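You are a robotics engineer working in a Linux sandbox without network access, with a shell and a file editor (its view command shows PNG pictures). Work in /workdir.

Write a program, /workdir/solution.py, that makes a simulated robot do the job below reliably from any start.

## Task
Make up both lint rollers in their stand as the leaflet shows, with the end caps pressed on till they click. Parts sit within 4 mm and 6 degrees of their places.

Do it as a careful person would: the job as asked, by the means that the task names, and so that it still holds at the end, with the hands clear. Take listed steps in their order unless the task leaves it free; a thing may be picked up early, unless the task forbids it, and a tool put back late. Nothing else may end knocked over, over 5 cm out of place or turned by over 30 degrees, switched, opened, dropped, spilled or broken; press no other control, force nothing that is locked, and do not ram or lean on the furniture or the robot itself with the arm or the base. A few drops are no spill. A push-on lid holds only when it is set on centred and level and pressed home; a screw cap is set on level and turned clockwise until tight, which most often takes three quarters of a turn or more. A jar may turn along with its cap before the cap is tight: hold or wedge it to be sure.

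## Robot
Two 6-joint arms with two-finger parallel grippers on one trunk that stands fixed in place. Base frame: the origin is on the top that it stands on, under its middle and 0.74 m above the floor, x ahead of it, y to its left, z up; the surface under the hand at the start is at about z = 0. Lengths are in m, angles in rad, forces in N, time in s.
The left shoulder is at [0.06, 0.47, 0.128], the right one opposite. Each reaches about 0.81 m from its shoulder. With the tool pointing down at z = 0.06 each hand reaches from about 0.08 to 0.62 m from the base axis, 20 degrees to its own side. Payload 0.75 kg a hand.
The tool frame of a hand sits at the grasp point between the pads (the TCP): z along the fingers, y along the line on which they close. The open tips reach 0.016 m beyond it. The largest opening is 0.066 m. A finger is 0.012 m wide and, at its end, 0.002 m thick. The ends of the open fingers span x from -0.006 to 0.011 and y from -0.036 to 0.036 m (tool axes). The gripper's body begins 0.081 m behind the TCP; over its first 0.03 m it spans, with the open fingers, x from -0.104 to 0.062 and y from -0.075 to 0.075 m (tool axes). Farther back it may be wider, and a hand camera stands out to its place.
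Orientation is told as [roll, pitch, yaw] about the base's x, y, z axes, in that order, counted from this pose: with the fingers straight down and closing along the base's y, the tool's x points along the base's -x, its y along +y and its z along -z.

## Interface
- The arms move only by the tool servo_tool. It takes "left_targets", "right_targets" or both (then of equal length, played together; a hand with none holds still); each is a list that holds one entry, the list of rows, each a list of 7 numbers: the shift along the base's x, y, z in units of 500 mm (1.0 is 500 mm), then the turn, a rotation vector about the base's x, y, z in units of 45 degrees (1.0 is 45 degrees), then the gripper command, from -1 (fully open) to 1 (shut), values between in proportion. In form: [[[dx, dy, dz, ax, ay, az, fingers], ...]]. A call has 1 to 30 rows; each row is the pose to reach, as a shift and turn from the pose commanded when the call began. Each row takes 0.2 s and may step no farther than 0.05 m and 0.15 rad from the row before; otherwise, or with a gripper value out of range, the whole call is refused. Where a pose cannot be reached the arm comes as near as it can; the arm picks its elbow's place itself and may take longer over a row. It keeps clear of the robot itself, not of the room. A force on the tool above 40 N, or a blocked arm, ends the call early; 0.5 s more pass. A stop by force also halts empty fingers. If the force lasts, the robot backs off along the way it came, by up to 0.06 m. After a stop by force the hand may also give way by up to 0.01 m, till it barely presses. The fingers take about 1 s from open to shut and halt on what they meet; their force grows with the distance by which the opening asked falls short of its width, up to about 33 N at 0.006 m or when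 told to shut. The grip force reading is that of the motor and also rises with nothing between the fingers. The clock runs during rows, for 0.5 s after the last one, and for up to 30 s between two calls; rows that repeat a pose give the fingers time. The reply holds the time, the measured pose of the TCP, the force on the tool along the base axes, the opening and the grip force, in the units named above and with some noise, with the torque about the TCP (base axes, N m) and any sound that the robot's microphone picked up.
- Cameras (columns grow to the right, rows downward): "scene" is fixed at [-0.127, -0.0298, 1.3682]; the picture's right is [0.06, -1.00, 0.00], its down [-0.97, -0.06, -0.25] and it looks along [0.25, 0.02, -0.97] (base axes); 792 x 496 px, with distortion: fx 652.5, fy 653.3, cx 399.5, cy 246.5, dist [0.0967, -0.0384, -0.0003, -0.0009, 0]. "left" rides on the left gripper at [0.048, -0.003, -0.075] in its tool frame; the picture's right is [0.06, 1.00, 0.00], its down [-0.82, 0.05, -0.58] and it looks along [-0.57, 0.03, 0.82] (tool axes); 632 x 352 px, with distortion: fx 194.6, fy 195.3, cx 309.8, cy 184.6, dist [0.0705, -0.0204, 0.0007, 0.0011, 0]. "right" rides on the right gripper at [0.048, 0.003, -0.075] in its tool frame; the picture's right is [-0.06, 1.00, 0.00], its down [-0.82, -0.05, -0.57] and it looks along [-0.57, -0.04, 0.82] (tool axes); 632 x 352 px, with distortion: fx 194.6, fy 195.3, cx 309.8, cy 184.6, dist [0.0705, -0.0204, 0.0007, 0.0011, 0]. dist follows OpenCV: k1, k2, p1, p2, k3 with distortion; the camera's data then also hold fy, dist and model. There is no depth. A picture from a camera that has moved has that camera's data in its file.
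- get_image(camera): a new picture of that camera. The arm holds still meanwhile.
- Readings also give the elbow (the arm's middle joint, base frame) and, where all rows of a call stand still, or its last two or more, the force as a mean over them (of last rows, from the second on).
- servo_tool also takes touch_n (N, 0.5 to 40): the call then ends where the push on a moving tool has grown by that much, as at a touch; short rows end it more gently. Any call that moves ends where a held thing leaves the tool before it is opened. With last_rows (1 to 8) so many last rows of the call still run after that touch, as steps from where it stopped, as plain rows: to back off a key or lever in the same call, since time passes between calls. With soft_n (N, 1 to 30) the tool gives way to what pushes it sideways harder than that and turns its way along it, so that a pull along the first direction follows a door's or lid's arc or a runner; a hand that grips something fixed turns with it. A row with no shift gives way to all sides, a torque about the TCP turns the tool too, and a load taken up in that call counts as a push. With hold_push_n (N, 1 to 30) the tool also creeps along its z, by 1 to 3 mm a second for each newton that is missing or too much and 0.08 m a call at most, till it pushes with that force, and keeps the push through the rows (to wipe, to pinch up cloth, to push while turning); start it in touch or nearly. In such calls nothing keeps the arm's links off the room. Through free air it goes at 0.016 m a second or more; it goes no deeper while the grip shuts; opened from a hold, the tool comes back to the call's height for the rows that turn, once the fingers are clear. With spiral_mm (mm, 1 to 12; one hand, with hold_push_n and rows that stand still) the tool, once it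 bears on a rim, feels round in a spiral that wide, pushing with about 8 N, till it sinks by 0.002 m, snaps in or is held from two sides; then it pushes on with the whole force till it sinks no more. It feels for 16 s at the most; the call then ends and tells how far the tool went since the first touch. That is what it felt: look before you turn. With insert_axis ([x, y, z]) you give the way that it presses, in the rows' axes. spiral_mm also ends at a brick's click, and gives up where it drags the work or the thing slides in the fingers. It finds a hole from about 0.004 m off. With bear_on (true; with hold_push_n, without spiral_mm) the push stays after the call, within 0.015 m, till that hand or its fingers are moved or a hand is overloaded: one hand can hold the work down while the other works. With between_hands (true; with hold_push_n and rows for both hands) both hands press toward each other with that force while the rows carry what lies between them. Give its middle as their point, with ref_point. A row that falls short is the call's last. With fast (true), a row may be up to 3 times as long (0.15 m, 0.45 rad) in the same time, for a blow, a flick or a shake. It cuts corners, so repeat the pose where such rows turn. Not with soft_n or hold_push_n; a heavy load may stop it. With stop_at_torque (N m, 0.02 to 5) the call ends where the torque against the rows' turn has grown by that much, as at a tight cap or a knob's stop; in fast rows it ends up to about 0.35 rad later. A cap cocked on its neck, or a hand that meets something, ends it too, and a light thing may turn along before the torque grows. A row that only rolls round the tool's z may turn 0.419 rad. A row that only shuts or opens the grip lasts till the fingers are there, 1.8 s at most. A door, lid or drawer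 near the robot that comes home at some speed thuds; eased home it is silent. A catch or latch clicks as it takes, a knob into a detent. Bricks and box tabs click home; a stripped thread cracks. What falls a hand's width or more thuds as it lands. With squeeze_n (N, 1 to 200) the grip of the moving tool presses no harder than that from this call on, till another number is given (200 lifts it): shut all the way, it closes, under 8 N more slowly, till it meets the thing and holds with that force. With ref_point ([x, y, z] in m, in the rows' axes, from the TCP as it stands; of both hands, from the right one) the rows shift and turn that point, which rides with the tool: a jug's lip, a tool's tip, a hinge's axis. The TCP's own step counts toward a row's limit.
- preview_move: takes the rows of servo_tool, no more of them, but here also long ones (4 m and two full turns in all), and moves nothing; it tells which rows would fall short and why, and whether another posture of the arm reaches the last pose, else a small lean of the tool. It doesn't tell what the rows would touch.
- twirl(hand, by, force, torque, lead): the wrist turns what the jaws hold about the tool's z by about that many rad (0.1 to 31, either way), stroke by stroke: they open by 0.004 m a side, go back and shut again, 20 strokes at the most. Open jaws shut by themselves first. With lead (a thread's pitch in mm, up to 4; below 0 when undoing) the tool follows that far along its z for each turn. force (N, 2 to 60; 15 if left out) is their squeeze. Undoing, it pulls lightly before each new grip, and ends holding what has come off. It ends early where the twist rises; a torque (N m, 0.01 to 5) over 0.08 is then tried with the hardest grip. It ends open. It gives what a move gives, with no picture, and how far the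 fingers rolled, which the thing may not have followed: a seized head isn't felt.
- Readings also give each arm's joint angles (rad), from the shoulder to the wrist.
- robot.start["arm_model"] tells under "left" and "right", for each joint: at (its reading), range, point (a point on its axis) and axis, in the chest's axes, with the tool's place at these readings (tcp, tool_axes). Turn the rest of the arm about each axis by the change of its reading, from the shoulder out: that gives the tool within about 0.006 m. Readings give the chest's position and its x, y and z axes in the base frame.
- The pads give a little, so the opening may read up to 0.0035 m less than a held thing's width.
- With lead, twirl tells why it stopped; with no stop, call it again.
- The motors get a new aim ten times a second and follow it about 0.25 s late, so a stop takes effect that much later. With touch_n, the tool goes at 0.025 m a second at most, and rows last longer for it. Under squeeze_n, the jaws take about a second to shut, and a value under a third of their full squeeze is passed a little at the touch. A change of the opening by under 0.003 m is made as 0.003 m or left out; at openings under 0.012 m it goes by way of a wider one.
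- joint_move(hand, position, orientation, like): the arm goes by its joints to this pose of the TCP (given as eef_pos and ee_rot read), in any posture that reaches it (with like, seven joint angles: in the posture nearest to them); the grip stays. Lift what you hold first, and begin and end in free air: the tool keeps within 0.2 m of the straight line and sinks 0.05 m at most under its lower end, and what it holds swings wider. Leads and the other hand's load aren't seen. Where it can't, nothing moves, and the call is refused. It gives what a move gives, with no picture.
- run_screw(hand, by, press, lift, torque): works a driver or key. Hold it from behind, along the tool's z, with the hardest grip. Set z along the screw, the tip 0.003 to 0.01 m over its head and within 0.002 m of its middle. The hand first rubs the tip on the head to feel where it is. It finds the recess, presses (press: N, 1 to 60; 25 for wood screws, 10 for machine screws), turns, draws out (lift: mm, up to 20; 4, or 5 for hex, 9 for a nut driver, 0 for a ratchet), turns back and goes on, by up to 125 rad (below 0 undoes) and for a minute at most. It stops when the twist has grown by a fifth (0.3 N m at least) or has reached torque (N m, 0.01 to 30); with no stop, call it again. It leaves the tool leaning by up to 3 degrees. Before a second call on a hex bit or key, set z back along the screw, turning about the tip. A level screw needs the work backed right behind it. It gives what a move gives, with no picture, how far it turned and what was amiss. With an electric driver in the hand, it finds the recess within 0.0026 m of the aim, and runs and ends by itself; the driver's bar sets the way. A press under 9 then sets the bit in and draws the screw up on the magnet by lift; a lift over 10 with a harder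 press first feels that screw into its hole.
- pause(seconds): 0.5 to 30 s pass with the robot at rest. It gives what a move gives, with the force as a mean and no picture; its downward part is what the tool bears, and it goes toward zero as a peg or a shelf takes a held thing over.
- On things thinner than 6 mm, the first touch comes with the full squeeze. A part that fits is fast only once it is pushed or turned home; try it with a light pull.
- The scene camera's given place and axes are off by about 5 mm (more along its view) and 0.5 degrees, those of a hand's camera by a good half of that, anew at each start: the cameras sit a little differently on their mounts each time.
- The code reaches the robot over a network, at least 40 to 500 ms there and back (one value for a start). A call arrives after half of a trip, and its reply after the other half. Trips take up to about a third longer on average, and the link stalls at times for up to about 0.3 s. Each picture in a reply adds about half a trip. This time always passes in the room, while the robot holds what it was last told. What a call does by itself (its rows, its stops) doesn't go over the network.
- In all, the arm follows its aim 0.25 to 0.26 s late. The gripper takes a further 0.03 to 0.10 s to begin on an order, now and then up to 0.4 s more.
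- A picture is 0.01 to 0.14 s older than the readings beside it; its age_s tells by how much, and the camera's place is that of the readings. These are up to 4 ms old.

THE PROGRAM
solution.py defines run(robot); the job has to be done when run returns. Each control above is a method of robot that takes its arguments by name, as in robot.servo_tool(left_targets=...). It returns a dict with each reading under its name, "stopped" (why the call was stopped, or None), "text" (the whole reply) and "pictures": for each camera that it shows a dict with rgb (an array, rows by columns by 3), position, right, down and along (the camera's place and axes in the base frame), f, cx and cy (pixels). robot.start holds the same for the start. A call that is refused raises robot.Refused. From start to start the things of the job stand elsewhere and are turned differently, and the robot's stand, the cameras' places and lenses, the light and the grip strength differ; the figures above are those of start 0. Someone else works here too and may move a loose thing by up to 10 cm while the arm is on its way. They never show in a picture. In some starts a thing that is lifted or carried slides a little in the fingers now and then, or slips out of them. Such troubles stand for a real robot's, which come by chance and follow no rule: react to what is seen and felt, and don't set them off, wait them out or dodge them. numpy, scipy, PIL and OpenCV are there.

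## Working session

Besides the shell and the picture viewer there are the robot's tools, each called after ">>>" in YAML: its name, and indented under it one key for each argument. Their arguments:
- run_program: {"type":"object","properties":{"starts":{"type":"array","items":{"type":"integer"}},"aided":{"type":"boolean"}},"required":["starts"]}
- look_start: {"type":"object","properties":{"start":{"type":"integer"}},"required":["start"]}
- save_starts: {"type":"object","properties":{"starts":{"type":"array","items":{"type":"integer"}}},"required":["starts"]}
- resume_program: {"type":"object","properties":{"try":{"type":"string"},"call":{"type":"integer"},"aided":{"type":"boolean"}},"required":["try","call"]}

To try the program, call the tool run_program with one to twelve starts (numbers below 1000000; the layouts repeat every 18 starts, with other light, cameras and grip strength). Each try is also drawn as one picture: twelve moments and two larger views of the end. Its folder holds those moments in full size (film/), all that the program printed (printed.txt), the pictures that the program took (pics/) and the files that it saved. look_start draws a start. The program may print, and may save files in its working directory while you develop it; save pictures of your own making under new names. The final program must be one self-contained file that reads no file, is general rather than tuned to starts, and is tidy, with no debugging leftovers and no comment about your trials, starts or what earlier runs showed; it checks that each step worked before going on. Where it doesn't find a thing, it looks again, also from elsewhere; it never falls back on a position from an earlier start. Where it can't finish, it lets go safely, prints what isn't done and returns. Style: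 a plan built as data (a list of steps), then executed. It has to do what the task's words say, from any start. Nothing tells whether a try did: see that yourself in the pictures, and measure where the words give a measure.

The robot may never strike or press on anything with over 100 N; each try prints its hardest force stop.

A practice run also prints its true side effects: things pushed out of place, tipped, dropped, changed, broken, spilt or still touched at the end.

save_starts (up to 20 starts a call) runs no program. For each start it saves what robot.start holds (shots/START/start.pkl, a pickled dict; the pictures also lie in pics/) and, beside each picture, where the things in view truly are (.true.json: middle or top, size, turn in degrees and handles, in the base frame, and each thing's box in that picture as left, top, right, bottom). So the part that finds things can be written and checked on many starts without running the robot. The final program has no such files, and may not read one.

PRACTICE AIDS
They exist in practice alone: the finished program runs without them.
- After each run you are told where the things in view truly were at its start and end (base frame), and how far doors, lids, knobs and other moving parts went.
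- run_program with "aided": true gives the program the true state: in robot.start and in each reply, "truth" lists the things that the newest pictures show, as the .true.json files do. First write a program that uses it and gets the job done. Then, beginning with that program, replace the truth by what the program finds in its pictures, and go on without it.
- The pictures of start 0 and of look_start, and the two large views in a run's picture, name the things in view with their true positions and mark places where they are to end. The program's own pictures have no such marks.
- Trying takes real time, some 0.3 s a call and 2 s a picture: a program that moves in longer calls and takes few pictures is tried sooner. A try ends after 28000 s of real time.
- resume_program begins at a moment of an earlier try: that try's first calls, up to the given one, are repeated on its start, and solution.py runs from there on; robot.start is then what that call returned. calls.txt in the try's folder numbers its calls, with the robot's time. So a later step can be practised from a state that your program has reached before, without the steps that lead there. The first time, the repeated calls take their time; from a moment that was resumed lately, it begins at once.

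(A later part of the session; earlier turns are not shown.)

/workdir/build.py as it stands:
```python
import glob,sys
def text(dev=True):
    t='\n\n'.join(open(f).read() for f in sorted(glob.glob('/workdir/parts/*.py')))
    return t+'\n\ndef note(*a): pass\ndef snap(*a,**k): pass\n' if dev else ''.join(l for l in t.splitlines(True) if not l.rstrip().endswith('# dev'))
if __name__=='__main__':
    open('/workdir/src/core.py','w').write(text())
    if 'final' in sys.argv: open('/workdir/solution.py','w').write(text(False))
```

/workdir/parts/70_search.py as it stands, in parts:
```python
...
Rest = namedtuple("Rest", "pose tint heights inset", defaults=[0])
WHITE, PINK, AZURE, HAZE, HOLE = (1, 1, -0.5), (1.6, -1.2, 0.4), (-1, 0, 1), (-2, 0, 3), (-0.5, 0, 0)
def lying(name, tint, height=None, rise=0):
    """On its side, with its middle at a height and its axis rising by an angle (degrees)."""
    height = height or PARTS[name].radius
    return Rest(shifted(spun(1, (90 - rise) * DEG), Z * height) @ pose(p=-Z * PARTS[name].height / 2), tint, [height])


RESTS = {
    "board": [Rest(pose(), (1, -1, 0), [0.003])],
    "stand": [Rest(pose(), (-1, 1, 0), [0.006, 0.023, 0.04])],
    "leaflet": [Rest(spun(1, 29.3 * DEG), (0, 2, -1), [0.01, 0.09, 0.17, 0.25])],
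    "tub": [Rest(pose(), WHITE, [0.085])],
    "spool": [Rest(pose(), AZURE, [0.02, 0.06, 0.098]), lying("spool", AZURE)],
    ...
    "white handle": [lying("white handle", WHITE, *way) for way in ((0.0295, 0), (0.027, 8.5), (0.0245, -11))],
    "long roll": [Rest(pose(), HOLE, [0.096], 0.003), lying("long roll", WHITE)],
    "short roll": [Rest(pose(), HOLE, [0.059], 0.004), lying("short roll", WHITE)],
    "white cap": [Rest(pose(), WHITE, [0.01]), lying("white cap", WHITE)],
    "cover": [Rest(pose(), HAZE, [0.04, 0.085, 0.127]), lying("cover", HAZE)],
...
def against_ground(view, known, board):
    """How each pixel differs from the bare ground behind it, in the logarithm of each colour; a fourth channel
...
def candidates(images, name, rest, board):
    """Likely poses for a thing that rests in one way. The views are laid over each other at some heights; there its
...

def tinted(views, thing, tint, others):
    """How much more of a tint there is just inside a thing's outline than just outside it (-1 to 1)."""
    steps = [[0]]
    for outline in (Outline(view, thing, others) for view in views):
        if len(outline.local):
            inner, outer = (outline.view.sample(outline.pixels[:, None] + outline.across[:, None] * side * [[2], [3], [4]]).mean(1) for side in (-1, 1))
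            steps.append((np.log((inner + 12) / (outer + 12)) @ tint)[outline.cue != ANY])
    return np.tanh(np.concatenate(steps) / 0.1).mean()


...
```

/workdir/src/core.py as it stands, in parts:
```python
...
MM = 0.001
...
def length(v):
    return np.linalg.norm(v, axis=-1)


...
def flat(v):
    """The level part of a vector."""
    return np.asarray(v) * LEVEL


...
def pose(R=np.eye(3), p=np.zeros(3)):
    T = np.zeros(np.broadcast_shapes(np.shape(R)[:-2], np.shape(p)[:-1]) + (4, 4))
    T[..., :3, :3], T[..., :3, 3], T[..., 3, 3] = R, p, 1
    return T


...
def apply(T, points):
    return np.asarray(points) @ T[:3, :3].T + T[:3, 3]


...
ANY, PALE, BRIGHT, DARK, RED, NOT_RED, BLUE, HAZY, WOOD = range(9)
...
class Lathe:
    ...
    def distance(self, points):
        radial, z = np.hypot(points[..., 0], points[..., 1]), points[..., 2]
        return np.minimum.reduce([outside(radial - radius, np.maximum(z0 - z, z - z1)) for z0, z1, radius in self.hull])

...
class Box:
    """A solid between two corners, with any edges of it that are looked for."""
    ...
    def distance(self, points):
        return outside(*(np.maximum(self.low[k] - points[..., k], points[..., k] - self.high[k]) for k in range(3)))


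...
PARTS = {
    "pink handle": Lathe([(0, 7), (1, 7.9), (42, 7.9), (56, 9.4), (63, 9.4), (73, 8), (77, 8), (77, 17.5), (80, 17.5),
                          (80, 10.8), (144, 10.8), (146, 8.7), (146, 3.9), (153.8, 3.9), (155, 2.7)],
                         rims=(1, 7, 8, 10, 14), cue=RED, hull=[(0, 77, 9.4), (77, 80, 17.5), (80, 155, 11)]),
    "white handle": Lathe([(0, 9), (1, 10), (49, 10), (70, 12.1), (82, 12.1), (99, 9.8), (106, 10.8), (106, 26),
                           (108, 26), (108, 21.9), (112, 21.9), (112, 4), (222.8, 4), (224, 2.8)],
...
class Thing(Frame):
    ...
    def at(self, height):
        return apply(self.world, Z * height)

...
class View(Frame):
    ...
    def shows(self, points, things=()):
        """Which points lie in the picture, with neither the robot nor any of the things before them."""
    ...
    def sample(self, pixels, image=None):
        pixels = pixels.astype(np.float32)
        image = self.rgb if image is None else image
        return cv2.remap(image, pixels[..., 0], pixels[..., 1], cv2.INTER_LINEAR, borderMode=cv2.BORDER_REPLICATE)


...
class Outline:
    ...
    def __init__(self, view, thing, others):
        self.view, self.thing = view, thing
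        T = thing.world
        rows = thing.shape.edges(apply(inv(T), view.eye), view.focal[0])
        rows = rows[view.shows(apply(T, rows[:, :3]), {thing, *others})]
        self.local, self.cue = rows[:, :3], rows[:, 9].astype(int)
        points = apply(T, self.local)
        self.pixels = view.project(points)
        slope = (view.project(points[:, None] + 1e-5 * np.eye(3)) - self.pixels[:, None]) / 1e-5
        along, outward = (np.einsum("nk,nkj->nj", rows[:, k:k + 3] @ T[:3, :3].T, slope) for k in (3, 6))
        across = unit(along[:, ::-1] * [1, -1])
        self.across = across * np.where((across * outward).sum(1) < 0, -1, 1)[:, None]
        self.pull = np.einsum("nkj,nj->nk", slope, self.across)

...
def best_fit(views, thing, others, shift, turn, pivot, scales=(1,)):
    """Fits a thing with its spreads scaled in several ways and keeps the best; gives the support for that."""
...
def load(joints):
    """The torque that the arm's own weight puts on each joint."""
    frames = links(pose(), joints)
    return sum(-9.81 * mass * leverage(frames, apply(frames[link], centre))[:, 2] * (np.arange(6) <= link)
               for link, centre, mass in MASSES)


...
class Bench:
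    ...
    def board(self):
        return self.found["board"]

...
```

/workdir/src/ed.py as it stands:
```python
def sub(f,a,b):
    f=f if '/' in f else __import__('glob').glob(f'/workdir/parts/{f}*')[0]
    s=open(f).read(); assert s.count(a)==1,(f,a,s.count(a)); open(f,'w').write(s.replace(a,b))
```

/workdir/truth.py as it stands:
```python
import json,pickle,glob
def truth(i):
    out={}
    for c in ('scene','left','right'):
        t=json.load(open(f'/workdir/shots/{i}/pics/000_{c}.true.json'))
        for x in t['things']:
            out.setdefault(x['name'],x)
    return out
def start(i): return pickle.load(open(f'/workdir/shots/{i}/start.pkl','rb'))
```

```bash
cd /workdir && cat parts/75_bench.py parts/80_work.py
```

```text
# ---------------------------------------------------------------------------------------------
# The bench: what is known to stand where, and looking for it
# ---------------------------------------------------------------------------------------------

TABLE = Thing("table", pose(), shape=Box([-2, -2, -1], [2, 2, 0]))
# While something has not been found, the arms stay high and near.
UNSEEN = [Thing("unseen", pose(), shape=Box([near, -0.55, -1], [2, 0.55, top]))
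          for near, top in ((0.05, 0.15), (0.46, 0.28), (0.59, 2))]
# Where the left hand looks over the bench from: place, heading and forward tilt (degrees); the right one mirrors it.
LOOKOUTS = np.array([(0.34, 0.26, 0.31, 0, 20), (0.14, 0.12, 0.31, -5, 3), (0.26, 0.12, 0.31, 0, 7),
                     (0.36, 0.22, 0.31, -75, 10), (0.36, 0.42, 0.31, -75, 0)])


def own_bounds(trunk):
    """The robot's fixed parts, and the bounds that keep its arms over its own footprint and below its head."""
    def post(name, T, *hull):
        return Thing(name, T, trunk, Lathe([(z, radius) for *ends, radius in hull for z in ends], (), ANY, hull=hull))

    body = [post("mast", axis_pose([0, 0, 0.03], [-0.167, 0, 0.544]), (0, 570, 35)),
            post("mast foot", pose(), (0, 100, 58)),
            *(post("turret", pose(p=SHOULDER * [1, side, 0]), (0, 22, 112), (22, 160, 75)) for side in SIDES.values())]
    return body, [Thing("bound", pose(), trunk, Box(low, high)) for low, high in (
        ([-2, 0.58, -1], [2, 2, 2]), ([-2, -2, -1], [2, -0.58, 2]), ([-2, -2, 0.62], [2, 2, 2]))]


class Bench:
    def __init__(self, robot):
        self.robot, self.trunk, self.found = robot, Frame(pose()), {}
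        self.scene_pose = camera_pose(robot.start["pictures"]["scene"])
        self.body, self.bounds = own_bounds(self.trunk)
        self.arms = [Arm(robot, side) for side in SIDES]
        for arm in self.arms:
            arm.find_fingers(robot.start["pictures"][arm.side])

    def other(self, arm):
        return self.arms[arm is self.arms[0]]

    @property
    def board(self):
        return self.found["board"]

    @property
    def stand(self):
        return self.found["stand"]

    @property
    def landmarks(self):
        return [self.found[name] for name in ("board", "stand") if name in self.found]

    @property
    def things(self):
        return [*self.found.values(), *self.body]

    @property
    def ground(self):
        return [TABLE, self.board]

    def obstacles(self, *but):
        unseen = UNSEEN if len(self.found) < len(SHAPES) else []
        return [thing for thing in (*self.bounds, TABLE, *self.things, *unseen) if thing not in but]

    def go(self, arm, joints):
        other = self.other(arm)
        if np.abs(joints - arm.joints).max() > 0.03:
            arm.follow(route(arm, joints, [*self.obstacles(arm.held), as_obstacle(other, other.joints)]))

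    def park(self, arm):
        self.go(arm, parked(arm))

    def picture(self, camera):
        return self.robot.get_image(camera=camera)["pictures"][camera]

    def glance(self, arm, picture=None):
        view = arm.view_of(picture or self.picture(arm.side))
        view.robot_balls = self.other(arm).balls()
        return view

    def look(self, arm):
        view = self.glance(arm)
        was = view.T  # dev
        any(arm.learn_from([view], landmarks, self.things) for landmarks in (self.landmarks, [self.board]))
        note("look", arm.side, difference(view.T, was) * 1e3, view.placed, [np.round(support([view], t, self.things), 2).tolist() for t in self.landmarks])  # dev
        return view

    def overview(self, picture=None):
        view = View(picture or self.picture("scene"))
        view.robot_balls = [np.concatenate(each) for each in zip(*(arm.balls() for arm in self.arms))]
        view.T, view.placed = self.scene_pose, True
        return view

    def tour(self, arm, scatter):
        lookouts = LOOKOUTS + scatter * random.uniform(-1, 1, LOOKOUTS.shape) * [0.04, 0.05, 0.01, 25, 10]
        *places, headings, tilts = (lookouts * [1, SIDES[arm.side], 1, SIDES[arm.side] * DEG, DEG]).T
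        tools = shifted(spun(2, headings) @ spun(1, np.pi - tilts), np.transpose(places))
        joints, costs = rate(arm, tools[:, None], WIDEST, self.obstacles())
        views = []
        for lookout in joints[0, costs[0] < 5, 0]:
            self.go(arm, lookout)
            views.append(self.glance(arm))
        self.park(arm)
        return views

    def place(self, views):
        """Brings the views into one frame by the board."""
        if "board" not in self.found:
            scene, board = views["scene"][-1], locate(sum(views.values(), []), "board", self.body, None)
            Fit([scene], [board], [Loose(board, LEVEL * 5 * MM, Z * DEG), Loose(scene, 5 * MM, 0.3 * DEG)],
                self.body).best_of(3)
            note("board fit", support([scene], board, self.body), board.T[:3, 3] * 1e3)  # dev
            self.found["board"], self.scene_pose = board, scene.T
        for view in views["scene"]:
            view.T = self.scene_pose
        for arm in self.arms:
            arm.learn_from(views[arm.side], [self.board], self.things)
            note("place", [round(support([v], self.board, self.body)[0], 2) for v in views[arm.side]], arm.error[BASE] * 1e3)  # dev
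        self.trunk.T = pose(p=flat(np.mean([arm.error[BASE][:3] for arm in self.arms], axis=0)))
        return [view for view in sum(views.values(), []) if view.placed]

    def survey(self):
        pictures = self.robot.start["pictures"]
        views = [self.overview(pictures["scene"]), *(self.glance(arm, pictures[arm.side]) for arm in self.arms)]
        self.park(self.arms[1])
        for arm in self.arms:
            views += self.tour(arm, 0)
        scene = self.overview()
# ---------------------------------------------------------------------------------------------
# The work
# ---------------------------------------------------------------------------------------------

# Heights count up from the bottom of the hole: where the part's foot meets what it goes onto, and where it ends.
Step = namedtuple("Step", "part hole onto mouth seat clicks")
PLAN = [
    Step("pink handle", "TRAVEL", None, Stand.depth, 0.0, False),
    Step("short roll", "TRAVEL", "pink handle", 0.146, 0.080, False),
    Step("pink cap", "TRAVEL", "pink handle", 0.155, 0.146, True),
    Step("white handle", "HOME", None, Stand.depth, 0.0, False),
    Step("spool", "HOME", "white handle", 0.224, 0.112, False),
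    Step("long roll", "HOME", "spool", 0.214, 0.112, False),
    Step("white cap", "HOME", "white handle", 0.224, 0.215, True),
    Step("cover", "HOME", "white cap", 0.231, 0.107, False),
]
HANDLES = {step.hole: step.part for step in PLAN if step.onto is None}


class Fitting:
    """One go at a step of the plan."""

    def __init__(self, bench, step):
        self.bench, self.step, self.part = bench, step, bench.parts[step.part]
        self.roller = [bench.parts[done.part] for done in PLAN[:PLAN.index(step)] if done.hole == step.hole]
        self.transfer = self.plan()
        self.arm, self.watcher = self.transfer.arm, bench.other(self.transfer.arm)

    @property
    def hole(self):
        return self.bench.stand.world @ pose(p=[0, Stand.holes[self.step.hole][0], Stand.height - Stand.depth])

    @property
    def guide(self):
        """The frame along whose z the part has to slide on."""
        if not self.roller:
            return self.hole
        handle, onto = self.roller[0].world, self.bench.parts[self.step.onto]
        return handle @ pose(p=flat(apply(inv(handle), onto.at(onto.shape.height))))

    @property
    def foot(self):
        return apply(inv(self.guide), self.part.at(0))

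    def plan(self):
        bench, step, part = self.bench, self.step, self.part
        beneath, seat = [bench.stand, *self.roller], self.hole @ pose(p=Z * step.seat)
        obstacles = bench.obstacles(part, *beneath, *bench.ground)
        best = min((plan_transfer(arm, part, seat, step.mouth - step.seat,
                                  [*obstacles, as_obstacle(other, parked(other))], bench.ground, beneath)
                    for arm, other in (bench.arms, bench.arms[::-1])), key=lambda transfer: transfer.cost)
        if best.arm is None:
            raise Trouble(f"no hand can get at the {part.name}")
        if best.reverse:
            part.T = part.T @ reversal(part)
        note("plan", part.name, best.arm.side, best.cost, "slope", np.arcsin(-best.take[2, 2]) / DEG, "h", best.take[2, 3] * 1e3, best.take_joints[3], best.give_joints[0])  # dev
        return best

    def sight(self, scales):
        """Looks where the resting part is now."""
        part, view = self.part, self.bench.look(self.arm)
        was = part.middle  # dev
        turn = np.array([0.6, 0.6, 3 * length(flat(part.axis))]) * DEG
        share, count = best_fit([view], part, self.bench.things, np.array([2, 2, 0.4]) * MM, turn,
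                                Z * part.shape.height / 2, scales)
        note("sight", part.name, (part.middle - was) * 1e3, part.axis, share, count)  # dev
        snap("sight " + part.name, [view], [part], self.bench.things)  # dev
        if share < (0.25 if part.shape.clear else 0.38):
            raise Trouble(f"the {part.name} is not where it was")

    def take(self):
        bench, arm, part, transfer = self.bench, self.arm, self.part, self.transfer
        bench.park(self.watcher)
        arm.set_grip(opening_for(part))
        bench.go(arm, transfer.take_joints[0])
        self.sight((1, 3))
        arm.glide(backed(part.world @ transfer.take, 6 * MM), 6 * MM)
        self.sight((1,))
        arm.settle(part.world @ transfer.take, 1.2 * MM)
        note("at grip", difference(arm.hand.T, part.world @ transfer.take) * 1e3)  # dev
        arm.set_grip(0, GRIPS[part.name].squeeze)
        if abs(2 * part.shape.radius_at(min(transfer.take[2, 3], part.shape.height - 2 * MM)) - 2 * MM - arm.opening) > 3.5 * MM:
            raise Trouble(f"the fingers missed the {part.name}")
        part.attach(arm.hand)
        arm.held = part
        arm.glide(shifted(arm.hand.T, Z * LIFT), 6 * MM)

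    def measure(self, scales=(1,)):
        """Sees with both hands' cameras how the part and the roller under it stand."""
        bench, part, roller = self.bench, self.part, self.roller
        views = [bench.look(self.watcher), bench.look(self.arm)]
        views[1].attach(self.arm.hand)
        was = part.T  # dev
        pivot = Z * apply(inv(part.world), self.arm.hand.T[:3, 3])[2] if self.arm.held else Z * part.shape.height / 2
        shift, turn = (([2, 0.7, 2], [1.2, 3.5, 1.2]) if self.arm.held else ([1, 1, 2], [1, 1, 0])) * np.array([[MM], [DEG]])
        best_fit(views, part, bench.things, shift, turn, pivot, scales)
        loose = [Loose(bench.stand, [0.5 * MM, 0.5 * MM, 0], [0, 0, 0.3 * DEG])]
        loose += [Loose(handle, LEVEL * 0.3 * MM, LEVEL * 1.3 * DEG, Z * 0.02) for handle in roller[:1]]
        Fit(views, [bench.stand, *roller], loose, bench.things).search()
        loose += [Loose(each, LEVEL * 0.3 * MM, LEVEL * 0.2 * DEG, Z * each.shape.height / 2) for each in roller[1:]]
        loose += [Loose(part, shift, turn, pivot), *(Loose(frame, 0.8 * MM, 0.15 * DEG) for frame in (views[0], self.arm.hand))]
        Fit(views, [part, *roller, bench.stand, bench.board], loose, bench.things).refine()
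        note("measure", part.name, "foot", self.foot * 1e3, "tilt", swing(self.guide[:3, 2], part.axis)[:2] / DEG, "change", difference(part.T, was) * 1e3, [np.round(support([v], t, bench.things), 2).tolist() for t in (part, *roller[:1]) for v in views], "handle", *[x for t in roller[:1] for x in (apply(inv(self.hole), t.at(0)) * 1e3, t.axis[:2] / DEG)])  # dev
        snap("measure " + part.name, views[::-1], [part, *roller, bench.stand], bench.things)  # dev

    def tool_for(self, guide, height):
        """The pose of the tool that has the part on the z axis of guide, with its foot at a height."""
        foot = self.part.at(0)
        upright = turned(self.arm.hand.T, swing(self.part.axis, guide[:3, 2]), foot)
        return shifted(upright, apply(guide, Z * height) - foot)

    def bring(self):
        bench, arm = self.bench, self.arm
        bench.go(arm, self.transfer.give_joints[0])
        mouth = apply(self.guide, Z * (self.step.mouth + 0.005))
        obstacles = [*bench.obstacles(), as_obstacle(arm, self.transfer.give_joints)]
        self.watcher.set_grip(WIDEST)
        bench.go(self.watcher, plan_viewpoint(self.watcher, mouth, 0.17, 15 if self.roller else 40, obstacles,
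                                              arm.hand.T[:3, 2]))
        self.measure((1, 2, 4))

    def start_on(self):
        """Lines the part up just over the mouth and lowers it a little; where it catches, lifts it and aims anew."""
        arm, mouth = self.arm, self.step.mouth
        for aside in (0 * X, 0 * X, *spokes(5)[[0, 2, 4, 1, 3]] * 1.2 * MM):
            for _ in range(3):
                arm.settle(shifted(self.tool_for(self.guide, mouth + 4 * MM), aside), 0.7 * MM, self.part.T[:3, 3])
                self.measure()
                if length(flat(self.part.at(0) - aside - apply(self.guide, Z * mouth))) < 1.1 * MM:
                    break
            arm.glide(shifted(self.tool_for(self.guide, mouth - 7 * MM), aside), 1.5 * MM)
            self.measure()
            if self.foot[2] < mouth - 3.3 * MM and length(flat(self.foot)) < 4 * MM:
                return
            note("CAUGHT")  # dev
            arm.glide(shifted(arm.hand.T, Z * (mouth + 7 * MM - self.foot[2])), 3 * MM)
        raise Trouble(f"the {self.part.name} does not start on")

    def slide_home(self):
        seat = self.step.seat
        for _ in range(9):
            height = max(self.foot[2] - 0.03, seat - 2 * MM)
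            self.arm.glide(self.tool_for(self.hole, height), 3 * MM)
            note("slide", self.foot * 1e3, height)  # dev
            if self.foot[2] > height + 4 * MM or height < seat:
                self.measure((1, 2))
                if self.foot[2] < seat + 2.5 * MM:
                    return
        raise Trouble(f"the {self.part.name} does not slide home")

    def press_home(self):
        self.arm.sounds.clear()
        for force in (10, 17, 24, 30):
            self.arm.push(-Z * force, self.part.middle)
            self.measure()
            if any("snap" in sound or "click" in sound for sound in self.arm.sounds):
                return
        raise Trouble(f"the {self.part.name} does not click")

    def let_go(self):
        arm, part = self.arm, self.part
        arm.set_grip(opening_for(part))
        arm.held = None
        part.attach(self.roller[0] if self.roller else self.bench.stand)
        arm.glide(backed(arm.hand.T, STANDOFF), 8 * MM)
        self.measure((1, 2))
        if length(self.foot - Z * self.step.seat) > 3.5 * MM:
            raise Trouble(f"the {part.name} does not sit in its place")
        part.T = shifted(part.T, Z * (self.step.seat - self.foot[2]))

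    def carry_out(self):
        for action in (self.take, self.bring, self.start_on, self.press_home if self.step.clicks else self.slide_home,
                       self.let_go):
            action()


def run(robot):
    bench = Bench(robot)
    bench.survey()
    for step in PLAN:
        Fitting(bench, step).carry_out()
    for arm in bench.arms:
        bench.park(arm)
```

```bash
cd /workdir && cat src/dev.py src/offline.py src/ed.py stub_aided.py exp_survey.py t34.py t36.py
```

```text
"""dev only: room from the truth"""
import core
from shapefit import *
def true_room(entries):
    th={t.name:t for t in map(true_thing,[e for e in entries if 'size' in e]) if t}
    c=flat(th['board'].T[:3,3]); fx=[]
    lf=[e for e in entries if 'leaflet' in e['name']]
    lf=flat(lf[0]['centre']) if lf else c+[.26,0,0]
    fx.append(Thing('leaflet',shifted(spun(1,29.3*DEG),lf-X*.095),shape=Box([0,-.215,0],[.1,.215,.308])))
    fx.append(Thing('tub',pose(p=c+[.075,-.52,0]),shape=Box([-.12,-.09,0],[.12,.09,.135])))
    fx.append(Thing('wall',pose(p=c),shape=Box([-2,.625,-1],[2,2,2]))); fx.append(Thing('wall',pose(p=c),shape=Box([.39,-2,-1],[2,2,2])))
    fx.append(Thing('ceiling',pose(p=c),shape=Box([.05,-2,.62],[2,2,2])))
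    ground=[Thing('table',pose(),shape=Box([-2,-2,-1],[2,2,0])),th['board']]
    for n in ('pink handle','white handle'):
        for z in (.016,th[n].shape.height-.022): fx.append(Thing('rest',pose(p=flat(th[n].at(z))),shape=Box([-.007,-.022,0],[.007,.022,.037])))
    return th,fx,ground
import os, traceback, time, viz
from harness import Rec
np.set_printoptions(precision=1,suppress=True,linewidth=250,sign=' ',legacy='1.25')
class Log(Rec):
    truth={}
    def put(s,name,kw,r):
        Rec.put(s,name,kw,r)
        for e in r.get('truth') or []: s.truth[e['name']]=e
        if name in('servo_tool','joint_move'):
            h=kw.get('hand') or ('left' if 'left_targets' in kw else 'right')
            extra=[l for l in r['text'].splitlines() if not l.startswith(('left','right','chest','clock'))]
            if name=='servo_tool' or extra or r['stopped']: core.note('   ',name[:5],h,r['clock'],'F',r[h+'_ft_force'],'open',r[h+'_opening'],r[h+'_finger_force'],r['stopped'] or '',extra or '')
def instrument(robot):
    robot=Log(robot); out=open('out.txt','w'); os.makedirs('snaps',exist_ok=True)
    def note(*a): print(robot.n,*[round(float(x),4 if abs(x)<.1 else 2) if isinstance(x,(float,np.floating)) else x for x in a],file=out,flush=True)
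    def snap(tag,views,things,others):
        ims=[viz.overlay(v,things,others,s=2,C=core) for v in views]
        im=np.hstack([i[::-1,::-1][:704,330:934] for i in ims if i.shape[0]==704] or ims[:1]).copy()
        cv2.putText(im,f'{robot.n} {tag}',(4,20),0,.7,(255,255,0),2); cv2.imwrite(f'snaps/{robot.n:03d}_{tag.replace(" ","_")}.jpg',im[...,::-1])
        for t in things:
            for e in robot.truth.values():
                k=true_thing(e) if 'size' in e else None
                if k and k.name==t.name: note('      vs truth',t.name,(t.middle-e['centre'])*1e3,'true tilt',e['tilt'],e['foot_top_z'])
    core.note,core.snap=note,snap
    return robot
def main(robot,aided=False):
    robot=instrument(robot); t=time.process_time()
    checkpoints()
    try: core.run(robot)
    except Trouble as e:
        print('TROUBLE',e); core.note('TROUBLE',e)
        for c in ('scene','left','right'): robot.get_image(camera=c)
    except Exception: print(traceback.format_exc()[-700:])
    core.note('cpu',time.process_time()-t)
class Replay:
    class Refused(Exception): pass
    def __init__(s,run,upto=1e9):
        import harness
        s.L=[e for e in harness.load(run) if e[0]!='note']; s.start=s.L[0][2]; s.i=0; s.upto=upto
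    def __getattr__(s,name):
        def call(**kw):
            s.i+=1
            if s.i>=min(len(s.L),s.upto): raise SystemExit
            n,k,r=s.L[s.i]
            if n!=name: print('diverged at',s.i,n,name); raise SystemExit
            return r
        return call
import pickle
def save_state(obj,path):
    class P(pickle.Pickler):
        def persistent_id(s,o): return 'robot' if isinstance(o,(Rec,Replay)) else None
    with open(path,'wb') as f: P(f).dump(obj)
def load_state(path,robot):
    class U(pickle.Unpickler):
        def persistent_load(s,k): return robot
    return U(open(path,'rb')).load()
def checkpoints():
    old=core.Fitting.__init__
    def init(s,bench,step):
        save_state(bench,f'state_{bench.robot.n:03d}_{core.PLAN.index(step)}.pkl'); old(s,bench,step)
    core.Fitting.__init__=init
def resumed(robot,run,k):
    import glob
    robot=instrument(robot); b=load_state(sorted(glob.glob(f'/workdir/runs/{run}/state_*_{k}.pkl'))[0],robot)
    for n,p in b.parts.items(): p.shape=PARTS[n]
    for s in core.PLAN[:k]: b.parts[s.part].T[2,3]=s.seat+(.008 if s.onto is None else 0)
    checkpoints(); return b
"""dev only: feeds the logged pictures of a run to a fresh Bench, whatever moves the present code would make"""
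import dev, core, harness, pickle
from core import *
from shapefit import true_thing
class Feed:
    def __init__(s,run,upto=60):
        s.L=[]
        with open(f'/workdir/runs/{run}/log.pkl','rb') as f:
            while len(s.L)<upto:
                try: e=pickle.load(f)
                except EOFError: break
                for p in e[2]['pictures'].values(): p['rgb']=cv2.imdecode(p['rgb'],1)
                s.L.append(e)
        s.start=s.L[0][2]; s.truth={}
        for n,k,r in s.L:
            for e in r.get('truth') or []: s.truth.setdefault(e['name'],e)
    def pictures(s,bench):
        for n,k,r in s.L[1:]:
            if n=='get_image': yield k['camera'],r['pictures'][k['camera']]
            elif n=='joint_move': bench.arms[k['hand']=='right'].take(r)
            elif n=='servo_tool': return
NAMES={'pink roller handle':'pink handle','white roller handle':'white handle','short sticky roll':'short roll','long sticky roll':'long roll','blue spool':'spool','clear roller cover':'cover','pink end cap':'pink cap','white end cap':'white cap','roller stand':'stand','red felt board':'board','lint roller leaflet':'leaflet','small washing tub':'tub'}
def placed(run):
    F=Feed(run); B=Bench(F); P=F.start['pictures']
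    V={'scene':[B.overview(P['scene'])],**{a.side:[B.glance(a,P[a.side])] for a in B.arms}}
    for cam,p in F.pictures(B): V[cam].append(B.overview(p) if cam=='scene' else B.glance(B.arms[cam=='right'],p))
    V['scene']=V['scene'][1:2]
    for a in B.arms: V[a.side]=V[a.side][:5 if run.startswith('014') else 6]
    return B,B.place(V),{NAMES[n]:e for n,e in F.truth.items() if n in NAMES}
def error(B,thing,T):
    e=T[thing.name]; c=apply(thing.world,thing.shape.corners).mean(0)
    if thing.name=='leaflet': c=thing.at(0)+[.095,0,.133]
    return (c-flat(B.board.at(0))-e['centre']+flat(T['board']['centre']))*1e3
def true_things(B,T):
    off=B.board.T@inv(true_thing(T['board']).T)
    if off[0,0]<0: off=B.board.T@spun(2,np.pi)@inv(true_thing(T['board']).T)
    th=[t for t in (true_thing(e) for e in T.values()) if t]
    th+=[Thing('tub',pose(p=flat(T['tub']['centre']))),Thing('leaflet',shifted(spun(2,(T['leaflet']['yaw']+90)*DEG)@spun(1,29.3*DEG),flat(T['leaflet']['centre'])-X*.095))]
    for t in th: t.T=off@t.T
    return {t.name:t for t in th}
def sub(f,a,b):
    f=f if '/' in f else __import__('glob').glob(f'/workdir/parts/{f}*')[0]
    s=open(f).read(); assert s.count(a)==1,(f,a,s.count(a)); open(f,'w').write(s.replace(a,b))
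import sys; sys.path.insert(0,'/workdir/src')
import dev
def run(robot): dev.main(robot,True)
import sys; sys.path.insert(0,'/workdir/src')
import dev, core
def run(robot):
    robot=dev.instrument(robot); b=core.Bench(robot); b.survey(); return b
import sys,time; sys.path.insert(0,'/workdir/src')
from offline import *; import viz
from multiprocessing import Pool
cv2.setNumThreads(1)
def right(B,th,T):
    e=error(B,th,T); k=true_thing(T[th.name])
    if length(e[:2])>(20 if th.name in('tub','leaflet') else 7): return False
    if th.name=='stand': return th.T[0,0]>.99
    if th.name in PARTS: return (k.axis@th.axis if 'handle' in th.name else abs(k.axis@th.axis))>(.998 if 'handle' in th.name else .85)
    return True
def one(run):
    t=time.process_time(); B,V,T=placed(run); out={}
    for name in list(RESTS)[1:]:
        th=locate(V,name,B.things,B.board); R=locate.results
        good=[r for r in R if right(B,r[-1],T)]; bad=[r for r in R if not right(B,r[-1],T)]
        out[name]=([r[:-1] for r in good],[(*r[:-1],length(error(B,r[-1],T))) for r in bad])
        if good: B.found[name]=good[0][-1]
    return run,out,time.process_time()-t
if __name__=='__main__':
    R=Pool(2).map(one,[r.split('/')[-1] for r in sys.argv[1:]],1); pickle.dump(R,open('/tmp/det.pkl','wb'))
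import pickle,sys,numpy as np
R=pickle.load(open('/tmp/det.pkl','rb'))
print(' '*14,*['%3s'%r[0][9:] for r in R]); print('cpu',np.mean([r[2] for r in R]))
for name in sys.argv[2:] or R[0][1]:
  for c in map(int,sys.argv[1]):
    m=1 if c==2 else 100
    print('%-12s T'%name,*['%3d'%(m*o[name][0][0][c]) if o[name][0] else '  -' for _,o,_ in R])
    print('%-12s F'%c,*['%3d'%(m*max(x[c] for x in o[name][1]) if c!=2 else o[name][1][0][2]) if o[name][1] else '  -' for _,o,_ in R])
```

```bash
cd /workdir && python3 build.py && export OMP_NUM_THREADS=1 OPENBLAS_NUM_THREADS=1; time python3 t34.py runs/01[456]_*; python3 t36.py 1; python3 t36.py 023 cover
```

```text
                19  20  22  24  27  28  21  23  25  26  29  30  31  32  33  34  35  40
cpu 35.81819373783333
stand        T  75  71  64  76  71  73  78  64  77  79  68  74  72  76  73  76  67  76
1            F  64  59  57  63  57  64  66  56  66  65  58  63  60  64  62  63  57  65
leaflet      T  65  74  72  69  70  63  75  75  71  75  74  75  78  75  72  70  73  74
1            F  17  23  22  21  18  20  22  20  22  19  21  19  19  19  18  21  19  21
tub          T  64  80  63  61  69  63  57  51  51  58  48  53  54  58  45  57  51  54
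1            F  64  59   -   -   -  22  47  42  34  50   -   -  46  44   -  48  42  38
spool        T  72  79  70  83  70  68  76  56  54  68  78  73  70  77  73  67  76  76
1            F  31  26  41  34  33  26  34  26  30  37  31  40  36  38  29  21  33  39
pink handle  T  65  61  55  68  67  53  65  52  55  67  64  61  64  64  61  62  64  62
1            F  46  52  45  58  56  45  52  47  46  55  55  53  58  51  48  48  52  50
pink cap     T  42  59  54  57  56  56  66  51  63  52  38  65  62  55  64  63  60  60
1            F  39  41  34  45  39  41  45  45  43  46  40  40  30  44  39  35  35  41
white handle T  58  71  64  74  64  64  74  68  70  73  68  68  68  72  70  68  65  67
1            F  38  45  38  39  40  44  50  47  47  48  48  40  52  39  47  48  47  43
long roll    T  63  73  67  73  61  76  77  67  67  75  66  70  72  74  41  73  69  71
1            F  28  33  27  21  27  31  26  25  31  30  39  32  25  25  23  34  23  27
short roll   T  75  71   -  64  57  63  75  61  61  72  62  67  74  75   -  76  74  72
1            F  28  36  25  30  31  37  35  30  26  34  40  53  30  51  34  27  27  34
white cap    T  70  44  53  62  38  39  68  70  44  46  59  60  68  60  46  63  66  59
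1            F  38  65  33  41  37  46  40  41  38  46  39  45  55  39  34  38  33  36
cover        T  33  38  31  40  37  41  39  32  39  39  32  34  34  38  33  38  36  32
1            F  26  26  26  30  33  31  29  22  23  21  27  43  24  25  24  26  21  28
                19  20  22  24  27  28  21  23  25  26  29  30  31  32  33  34  35  40
cpu 35.81819373783333
cover        T  26  48  33  52  30  23  48  40  47  46  36  21  49  46  38  47  30  37
0            F  25  50  37  43  34  36  42  33  41  40  33  26  36  44  26  58  27  26
cover        T 339 371 307 353 418 363 527 275 560 455 411 318 281 290 412 515 369 292
2            F 440 311 381 354 363 343 583 121 672 533 275 109 352 202 469 779  80 137
cover        T  56  94  84  90  70  79  94  85  94  92  76  53  81  75  66  72  71  72
3            F  14  33  26  41  29  15  19  19  25  28  41  58  26  20  25  16  55  52
real	5m33.149s
user	10m23.497s
sys	0m21.699s
```

```bash
cd /workdir && cat > t38.py <<'E'
import pickle,sys,numpy as np
np.set_printoptions(precision=2,suppress=True,linewidth=200)
R={r[0].split('start')[1]:r[1] for r in pickle.load(open('/tmp/det.pkl','rb'))}
for a in sys.argv[1:]:
    s,n=a.split(','); g,b=R[s][n]
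    print(a); print(' good',[np.round(x,2).tolist() for x in g[:3]]); print(' bad',[np.round(x,2).tolist() for x in b[:5]])
E
python3 t38.py "22,short roll" "33,short roll" "33,long roll" "20,white cap" "28,white cap" "27,white cap" "26,white cap" "30,cover" "29,pink cap" "19,tub" "30,short roll" "31,white cap"; cat t37.py; python3 - <<'E'
import sys; sys.path.insert(0,'/workdir'); 
from truth import truth
for i in (4,15,2,10):
    T=truth(i)
    T=T.values() if isinstance(T,dict) else T
    print(i,[(e['name'][:12],[round(x,3) for x in e['centre']],e.get('tilt')) for e in T if 'centre' in e])
E
```

```text
22,short roll
 good []
 bad [[0.3, 0.26, 268.0, 0.42, 46.55], [0.36, 0.25, 252.0, 0.2, 16.17], [0.36, 0.25, 252.0, 0.2, 16.17], [0.29, 0.25, 269.0, 0.41, 55.86], [0.48, 0.21, 255.0, 0.11, 199.72]]
33,short roll
 good []
 bad [[0.48, 0.35, 326.0, 0.19, 606.02], [0.48, 0.35, 326.0, 0.18, 606.06], [0.22, 0.3, 105.0, 0.54, 265.65], [0.3, 0.22, 292.0, 0.15, 21.72], [0.21, 0.21, 111.0, 0.17, 249.39]]
33,long roll
 good [[0.4, 0.42, 202.0, 0.12]]
 bad [[0.29, 0.24, 184.0, -0.0, 607.02], [0.23, 0.23, 176.0, 0.24, 604.0], [0.29, 0.23, 210.0, 0.01, 603.32], [0.23, 0.21, 226.0, 0.17, 548.93], [0.29, 0.19, 89.0, 0.37, 724.34]]
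20,white cap
 good [[0.75, 0.44, 197.0, 0.65]]
 bad [[0.31, 0.65, 75.0, 0.97, 242.18], [0.31, 0.42, 90.0, 0.34, 108.36], [0.31, 0.38, 110.0, 0.33, 110.64], [0.32, 0.34, 296.0, 0.25, 245.78], [0.61, 0.34, 176.0, 0.69, 8.09]]
28,white cap
 good [[0.64, 0.39, 102.0, 0.76]]
 bad [[0.28, 0.47, 116.0, 0.49, 110.59], [0.28, 0.45, 104.0, 0.37, 115.88], [0.54, 0.37, 89.0, 0.74, 7.95], [0.54, 0.34, 107.0, 0.85, 8.07], [0.28, 0.33, 204.0, 0.47, 239.56]]
27,white cap
 good [[0.85, 0.39, 213.0, 0.42]]
 bad [[0.64, 0.38, 185.0, 0.83, 7.03], [0.67, 0.36, 202.0, 0.9, 8.1], [0.67, 0.35, 182.0, 0.87, 7.75], [0.64, 0.33, 207.0, 0.84, 5.99], [0.29, 0.24, 224.0, 0.33, 442.09]]
26,white cap
 good [[1.02, 0.47, 180.0, 0.91]]
 bad [[0.35, 0.46, 150.0, 0.51, 220.49], [0.75, 0.41, 166.0, 0.94, 4.68], [0.75, 0.41, 172.0, 0.95, 4.41], [0.35, 0.39, 179.0, 0.49, 219.65], [0.76, 0.39, 170.0, 0.91, 5.07]]
30,cover
 good [[0.22, 0.35, 318.0, 0.54]]
 bad [[0.23, 0.44, 109.0, 0.59, 345.65], [0.24, 0.24, 516.0, -0.12, 615.19], [0.23, 0.23, 854.0, -0.16, 326.49], [0.24, 0.21, 507.0, -0.09, 617.19], [0.26, 0.2, 573.0, -0.02, 76.11]]
29,pink cap
 good [[0.7, 0.39, 150.0, 0.68]]
 bad [[0.63, 0.4, 141.0, 0.88, 3.84], [0.66, 0.39, 265.0, 0.93, 543.68], [0.61, 0.38, 139.0, 0.89, 3.61], [0.61, 0.38, 138.0, 0.91, 3.53], [0.5, 0.36, 266.0, 0.95, 537.11]]
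19,tub
 good [[0.37, 0.64, 104.0, 0.99], [0.37, 0.64, 104.0, 0.99]]
 bad [[0.23, 0.65, 91.0, 0.79, 61.08], [0.23, 0.64, 91.0, 0.79, 61.08], [0.19, 0.34, 150.0, 0.41, 59.23], [0.19, 0.34, 150.0, 0.4, 59.23]]
30,short roll
 good [[0.38, 0.67, 164.0, -0.11]]
 bad [[0.29, 0.54, 61.0, 0.55, 279.79], [0.29, 0.49, 63.0, 0.42, 279.85], [0.4, 0.32, 167.0, 0.17, 19.32], [0.4, 0.29, 167.0, 0.18, 19.78], [0.57, 0.26, 234.0, -0.0, 245.8]]
31,white cap
 good [[0.86, 0.69, 164.0, 0.98]]
 bad [[0.3, 0.55, 106.0, 0.54, 122.15], [0.4, 0.41, 363.0, 0.2, 215.14], [0.3, 0.41, 88.0, 0.54, 121.82], [0.66, 0.4, 135.0, 0.85, 11.41], [0.66, 0.39, 151.0, 0.89, 11.46]]
import sys,time,glob; sys.path.insert(0,'/workdir/src')
from offline import *; import viz
ims=[];lab=[]
for a in sys.argv[1:]:
    s,name,k=a.split(','); B,V,T=placed(glob.glob(f'runs/01[4-9]_start{s}')[0][5:]); th=true_things(B,T)
    known=[th[n] for n in list(RESTS)[:list(RESTS).index(name)]]+B.body; rest=RESTS[name][int(k)]
    c=candidates({v:against_ground(v,known,B.board) for v in V},name,rest,B.board); p=th[name].shape.corners.mean(0)
    print(a,[(round(float(s),2),*np.rint((apply(M,p)-apply(th[name].T,p))[:2]*1e3).tolist(),round(np.arctan2(-M[0,1],M[1,1])/DEG)) for s,M in c])
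    for l in core.layers[-len(rest.heights):]:
        im=cv2.resize(np.dstack([np.clip(l*255,0,255).astype(np.uint8)]*3),(467,300)); q=(apply(th[name].T,p)[:2]-CORNER)/.003
        cv2.circle(im,(int(q[1]),int(q[0])),14,(255,0,0),1); ims.append(im[::-1,::-1]); lab.append(a)
viz.sheet(ims,'a',3,labels=lab)
4 [('pink roller ', [0.362, -0.131, 0.03], 90), ('short sticky', [0.28, 0.106, 0.04], 0), ('white roller', [0.367, 0.269, 0.037], 90), ('blue spool', [0.352, 0.393, 0.059], 0), ('long sticky ', [0.45, 0.373, 0.058], 0), ('clear roller', [0.131, -0.176, 0.025], 90), ('pink end cap', [0.427, -0.253, 0.016], 0), ('white end ca', [0.201, 0.305, 0.008], 0), ('roller stand', [0.365, 0.068, 0.031], 0), ('red felt boa', [0.365, 0.068, 0.019], 0), ('lint roller ', [0.627, 0.111, 0.133], 0), ('pink t-shirt', [0.434, -0.456, 0.041], None), ('small washin', [0.44, -0.452, 0.045], 0)]
15 [('pink roller ', [0.263, -0.231, 0.03], 90), ('short sticky', [0.273, -0.325, 0.04], 0), ('white roller', [0.267, 0.169, 0.037], 90), ('blue spool', [0.41, 0.345, 0.051], 0), ('long sticky ', [0.126, 0.074, 0.058], 0), ('clear roller', [0.327, -0.413, 0.065], 0), ('pink end cap', [0.325, -0.315, 0.016], 0), ('white end ca', [0.421, 0.273, 0.012], 14), ('roller stand', [0.265, -0.032, 0.031], 0), ('red felt boa', [0.265, -0.032, 0.019], 0), ('lint roller ', [0.53, -0.056, 0.133], 0), ('pink t-shirt', [0.334, -0.556, 0.041], None), ('small washin', [0.34, -0.552, 0.045], 0)]
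2 [('pink roller ', [0.363, -0.231, 0.03], 90), ('short sticky', [0.35, -0.351, 0.04], 0), ('white roller', [0.367, 0.169, 0.037], 90), ('blue spool', [0.235, 0.022, 0.059], 0), ('long sticky ', [0.446, 0.281, 0.058], 0), ('clear roller', [0.426, -0.353, 0.073], 0), ('pink end cap', [0.202, -0.079, 0.008], 0), ('white end ca', [0.214, 0.204, 0.013], 17), ('roller stand', [0.365, -0.032, 0.031], 0), ('red felt boa', [0.365, -0.032, 0.019], 0), ('lint roller ', [0.622, -0.037, 0.133], 0)]
10 [('pink roller ', [0.263, -0.181, 0.03], 90), ('short sticky', [0.38, -0.304, 0.04], 0), ('white roller', [0.267, 0.219, 0.037], 90), ('blue spool', [0.213, 0.353, 0.059], 0), ('long sticky ', [0.365, 0.448, 0.019], 90), ('clear roller', [0.183, -0.042, 0.073], 0), ('pink end cap', [0.298, -0.262, 0.016], 0), ('white end ca', [0.118, 0.244, 0.014], 20), ('roller stand', [0.265, 0.018, 0.031], 0), ('lint roller ', [0.535, 0.018, 0.133], 0), ('red felt boa', [0.265, 0.018, 0.019], 0), ('pink t-shirt', [0.334, -0.506, 0.041], None), ('small washin', [0.34, -0.502, 0.045], 0)]
```

```bash
cd /workdir && export OMP_NUM_THREADS=1 OPENBLAS_NUM_THREADS=1; python3 t37.py "22,short roll,0" "33,short roll,0" "33,long roll,0" "30,cover,0"; cat t35.py; cat src/viz.py
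```

```text
22,short roll,0 [(0.3, 26.0, -34.0, 0), (0.29, 26.0, -50.0, 0), (0.29, -258.0, 226.0, 0), (0.23, 382.0, 222.0, 0), (0.21, -282.0, -14.0, 0), (0.2, 26.0, -498.0, 0)]
33,short roll,0 [(0.23, -363.0, 638.0, 0), (0.22, -83.0, -258.0, 0), (0.22, -347.0, -154.0, 0), (0.21, -55.0, -138.0, 0), (0.21, -339.0, -126.0, 0), (0.21, 193.0, -158.0, 0)]
33,long roll,0 [(0.4, -2.0, 0.0, 0), (0.25, -230.0, 192.0, 0), (0.25, -230.0, 224.0, 0), (0.24, -170.0, 224.0, 0), (0.23, 82.0, -600.0, 0), (0.22, 426.0, -344.0, 0)]
30,cover,0 [(0.22, 3.0, -2.0, 0), (0.15, -41.0, 258.0, 0), (0.15, 235.0, 2.0, 0), (0.14, 91.0, 898.0, 0), (0.13, 243.0, 662.0, 0), (0.13, 243.0, 586.0, 0)]
import sys,time; sys.path.insert(0,'/workdir/src')
from offline import *; import viz
B,V,T=placed(sys.argv[1]); off=B.board.T@inv(true_thing(T['board']).T)
if off[0,0]<0: off=B.board.T@spun(2,np.pi)@inv(true_thing(T['board']).T)
th=[t for t in (true_thing(e) for e in T.values()) if t]
th+=[Thing('tub',pose(p=flat(T['tub']['centre']))),Thing('leaflet',shifted(spun(2,(T['leaflet']['yaw']+90)*DEG)@spun(1,29.3*DEG),flat(T['leaflet']['centre'])-X*.095))]
for t in th: t.T=off@t.T
print([(t.name,round(support(V,t,th)[0],2)) for t in th])
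viz.sheet([viz.overlay(V[int(k)],th,B.body,s=2)[::-1,::-1][:,330:] for k in sys.argv[2:]],'a',2)
import numpy as np, cv2
def sheet(ims,name,cols=3,scale=1.0,labels=None,gamma=1.0):
    ims=[cv2.resize(np.ascontiguousarray(i),None,fx=scale,fy=scale,interpolation=cv2.INTER_AREA if scale<1 else cv2.INTER_CUBIC) for i in ims]
    h=max(i.shape[0] for i in ims); w=max(i.shape[1] for i in ims); rows=-(-len(ims)//cols)
    W=np.zeros((h*rows,w*cols,3),np.uint8)
    for k,i in enumerate(ims):
        if i.ndim==2: i=np.dstack([i]*3)
        i=(255*(i/255)**gamma).astype(np.uint8)
        cv2.putText(i,str(labels[k] if labels else k),(3,14),0,0.5,(255,255,0),1)
        W[k//cols*h:k//cols*h+i.shape[0],k%cols*w:k%cols*w+i.shape[1]]=i
    cv2.imwrite(f'/workdir/pics/{name}.png',W[...,::-1])
def overlay(view,things,others=(),s=2,crop=None,C=None):
    if C is None: import core as C
    im=cv2.resize(np.clip(view.rgb,0,255).astype(np.uint8),None,fx=s,fy=s,interpolation=cv2.INTER_CUBIC)
    for t in things:
        o=C.Outline(view,t,[*things,*others])
        if not len(o.local): continue
        off,good=o.match(1.5)
        for u,d,g in zip(o.pixels,off,good):
            q=g*np.exp(-(d/1.2)**2)
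            cv2.circle(im,tuple(np.rint(((u+.5)*s-.5)*16).astype(int)),14,(0,255,0) if q>.4 else (255,200,0) if q>.15 else (255,0,0),-1,cv2.LINE_AA,4)
    if crop is not None:
        c=(view.project(crop[0])*s).astype(int); r=crop[1]*s
        im=cv2.copyMakeBorder(im,r,r,r,r,cv2.BORDER_CONSTANT); c=np.clip(c,0,view.size*s); im=im[c[1]:c[1]+2*r,c[0]:c[0]+2*r]
    return im
```

View /workdir/pics/a.png

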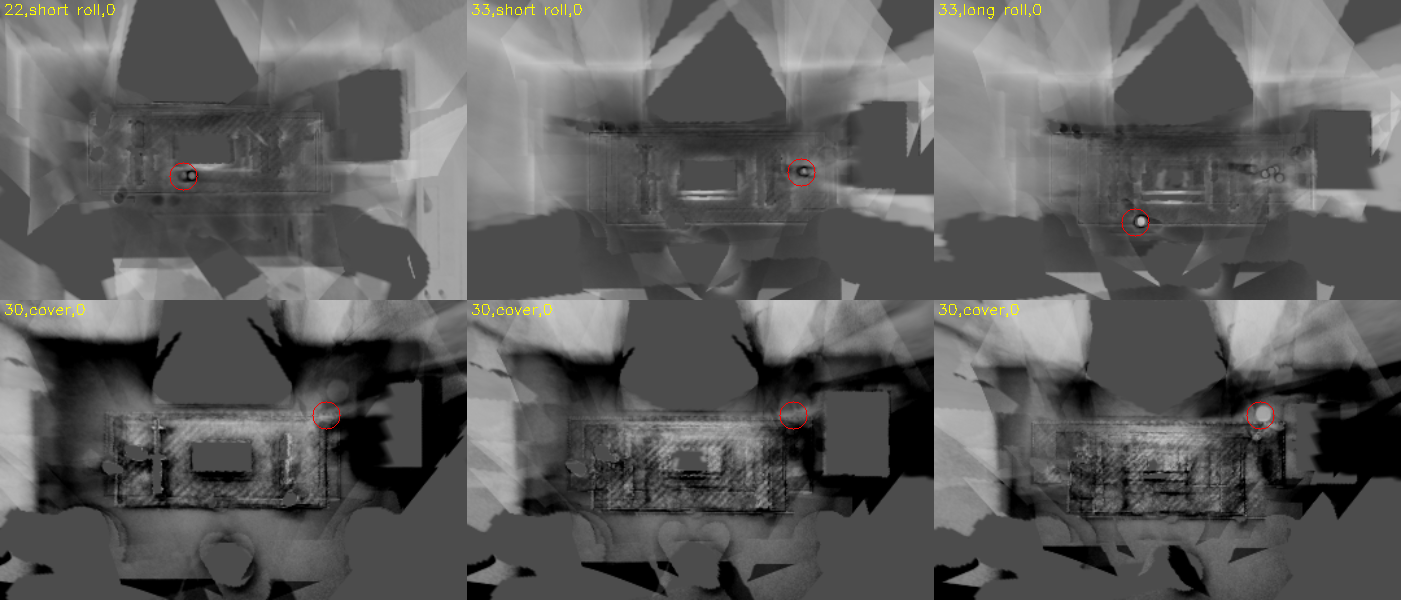

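```bash
cd /workdir && python3 - <<'E'
import sys; sys.path.insert(0,'src')
from ed import sub
sub('70','''    "long roll": [Rest(pose(), HOLE, [0.096], 0.003), lying("long roll", WHITE)],
    "short roll": [Rest(pose(), HOLE, [0.059], 0.004), lying("short roll", WHITE)],
''','''    "long roll": [Rest(pose(), WHITE, [0.02, 0.07]), Rest(pose(), HOLE, [0.096], 0.004), lying("long roll", WHITE)],
    "short roll": [Rest(pose(), WHITE, [0.015, 0.04]), Rest(pose(), HOLE, [0.06], 0.006), lying("short roll", WHITE)],
''')
sub('30','''rows = rows[view.shows(apply(T, rows[:, :3]), {thing, *others})]''','''rows = rows[view.shows(apply(T, rows[:, :3]), [thing, *(each for each in others if each.name != thing.name)])]''')
s=open('parts/70_search.py').read()
s=s[:s.index('def tinted(')]+'''def tinted(views, thing, others):
    """How much more of its tint there is just inside a thing's outline than just outside it (-1 to 1)."""
    steps, beside = [[0]], np.array([[2], [3], [4]])
    for outline in (Outline(view, thing, others) for view in views):
        if len(outline.local):
            inner, outer = (outline.view.sample(outline.pixels[:, None] + outline.across[:, None] * by).mean(1)
                            for by in (-beside, beside))
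            steps.append((np.log((inner + 12) / (outer + 12)) @ RESTS[thing.name][0].tint)[outline.cue != ANY])
    return np.tanh(np.concatenate(steps) / 0.1).mean()


def fit_resting(views, thing, others, board, scales):
    """Fits a thing that rests on the ground; across the board's edge it may be tilted."""
    pivot = thing.shape.corners.mean(0)
    astride = thing.name in PARTS and np.ptp(np.sign(board.distance(flat(apply(thing.world, thing.shape.corners))))) > 0
    shift, turn = np.array([[4, 4, 3 * astride], [6 * astride, 6 * astride, 4]]) * MM
    return best_fit(views, thing, others, shift, turn / length(thing.shape.corners - pivot).max(), pivot, scales)


def locate(views, name, known, board):
    images = {view: against_ground(view, known, board) for view in views}
    placed, results = [view for view in views if view.placed], []
    for rest in RESTS[name]:
        for score, start in candidates(images, name, rest, board):
            thing = Thing(name, start)
            share, count = fit_resting(placed, thing, known, board, (1,) if name in PARTS else (1, 3))
            results.append((score, share, count, tinted(placed, thing, known), thing))
    results.sort(key=lambda result: -result[1])
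    locate.results = results  # dev
    return results[0][-1]
'''
open('parts/70_search.py','w').write(s)
sub('75','''

def own_bounds(trunk):''','''# What lies in the tub and what props the leaflet up.
BULK = {"tub": Box([-0.125, -0.095, 0], [0.125, 0.095, 0.135]), "leaflet": Box([0.002, -0.21, 0], [0.1, 0.21, 0.3])}


def own_bounds(trunk):''')
s=open('t34.py').read()
s=s.replace("        if good: B.found[name]=good[0][-1]\n","""        if good:
            B.found[name]=h=good[0][-1]
            if name in BULK: B.body.append(Thing(name,pose(),h,BULK[name]))
            if 'handle' in name: B.body+=[Thing('rest',pose(p=flat(h.at(z))),shape=Box([-.007,-.022,0],[.007,.022,.037])) for z in (.016,h.shape.height-.022)]
""")
open('t34.py','w').write(s)
E
python3 build.py && export OMP_NUM_THREADS=1 OPENBLAS_NUM_THREADS=1; time python3 t34.py runs/01[456]_*; python3 t36.py 1 "long roll" "short roll" "pink cap" "white cap" cover
```

```text
                19  20  22  24  27  28  21  23  25  26  29  30  31  32  33  34  35  40
cpu 41.32842247783334
long roll    T  66  73  67  73  61  76  78  67  67  75  66  70  76  74  69  73  72  71
1            F  31  35  33  22  27  29  27  25  31  30  38  30  29  27  34  30  25  29
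short roll   T  75  71  66  72  57  64  75  61  61  72  62  68  74  75  66  77  74  72
1            F  27  66  43  32  34  40  57  30  28  38  40  56  30  50  35  41  38  34
pink cap     T  60  59  54  57  56  56  66  51  64  66  47  65  63  57  64  63  59  60
1            F  40  41  34  45  40  38  53  46  43  58  39  38  30  44  47  35  35  41
white cap    T  70  64  54  62  60  48  68  70  62  64  59  61  68  60  46  63  66  59
1            F  39  64  33  53  44  47  38  46  35  51  47  37  53  34  44  39  33  38
cover        T  36  37  31  39  41  42  39  30  38  39   -  39  34  39  33  44   -  32
1            F  26  28  26  30  33  29  31  25  24  21  29  45  24  30  25  26  28  25
real	6m18.919s
user	12m1.030s
sys	0m23.366s
```

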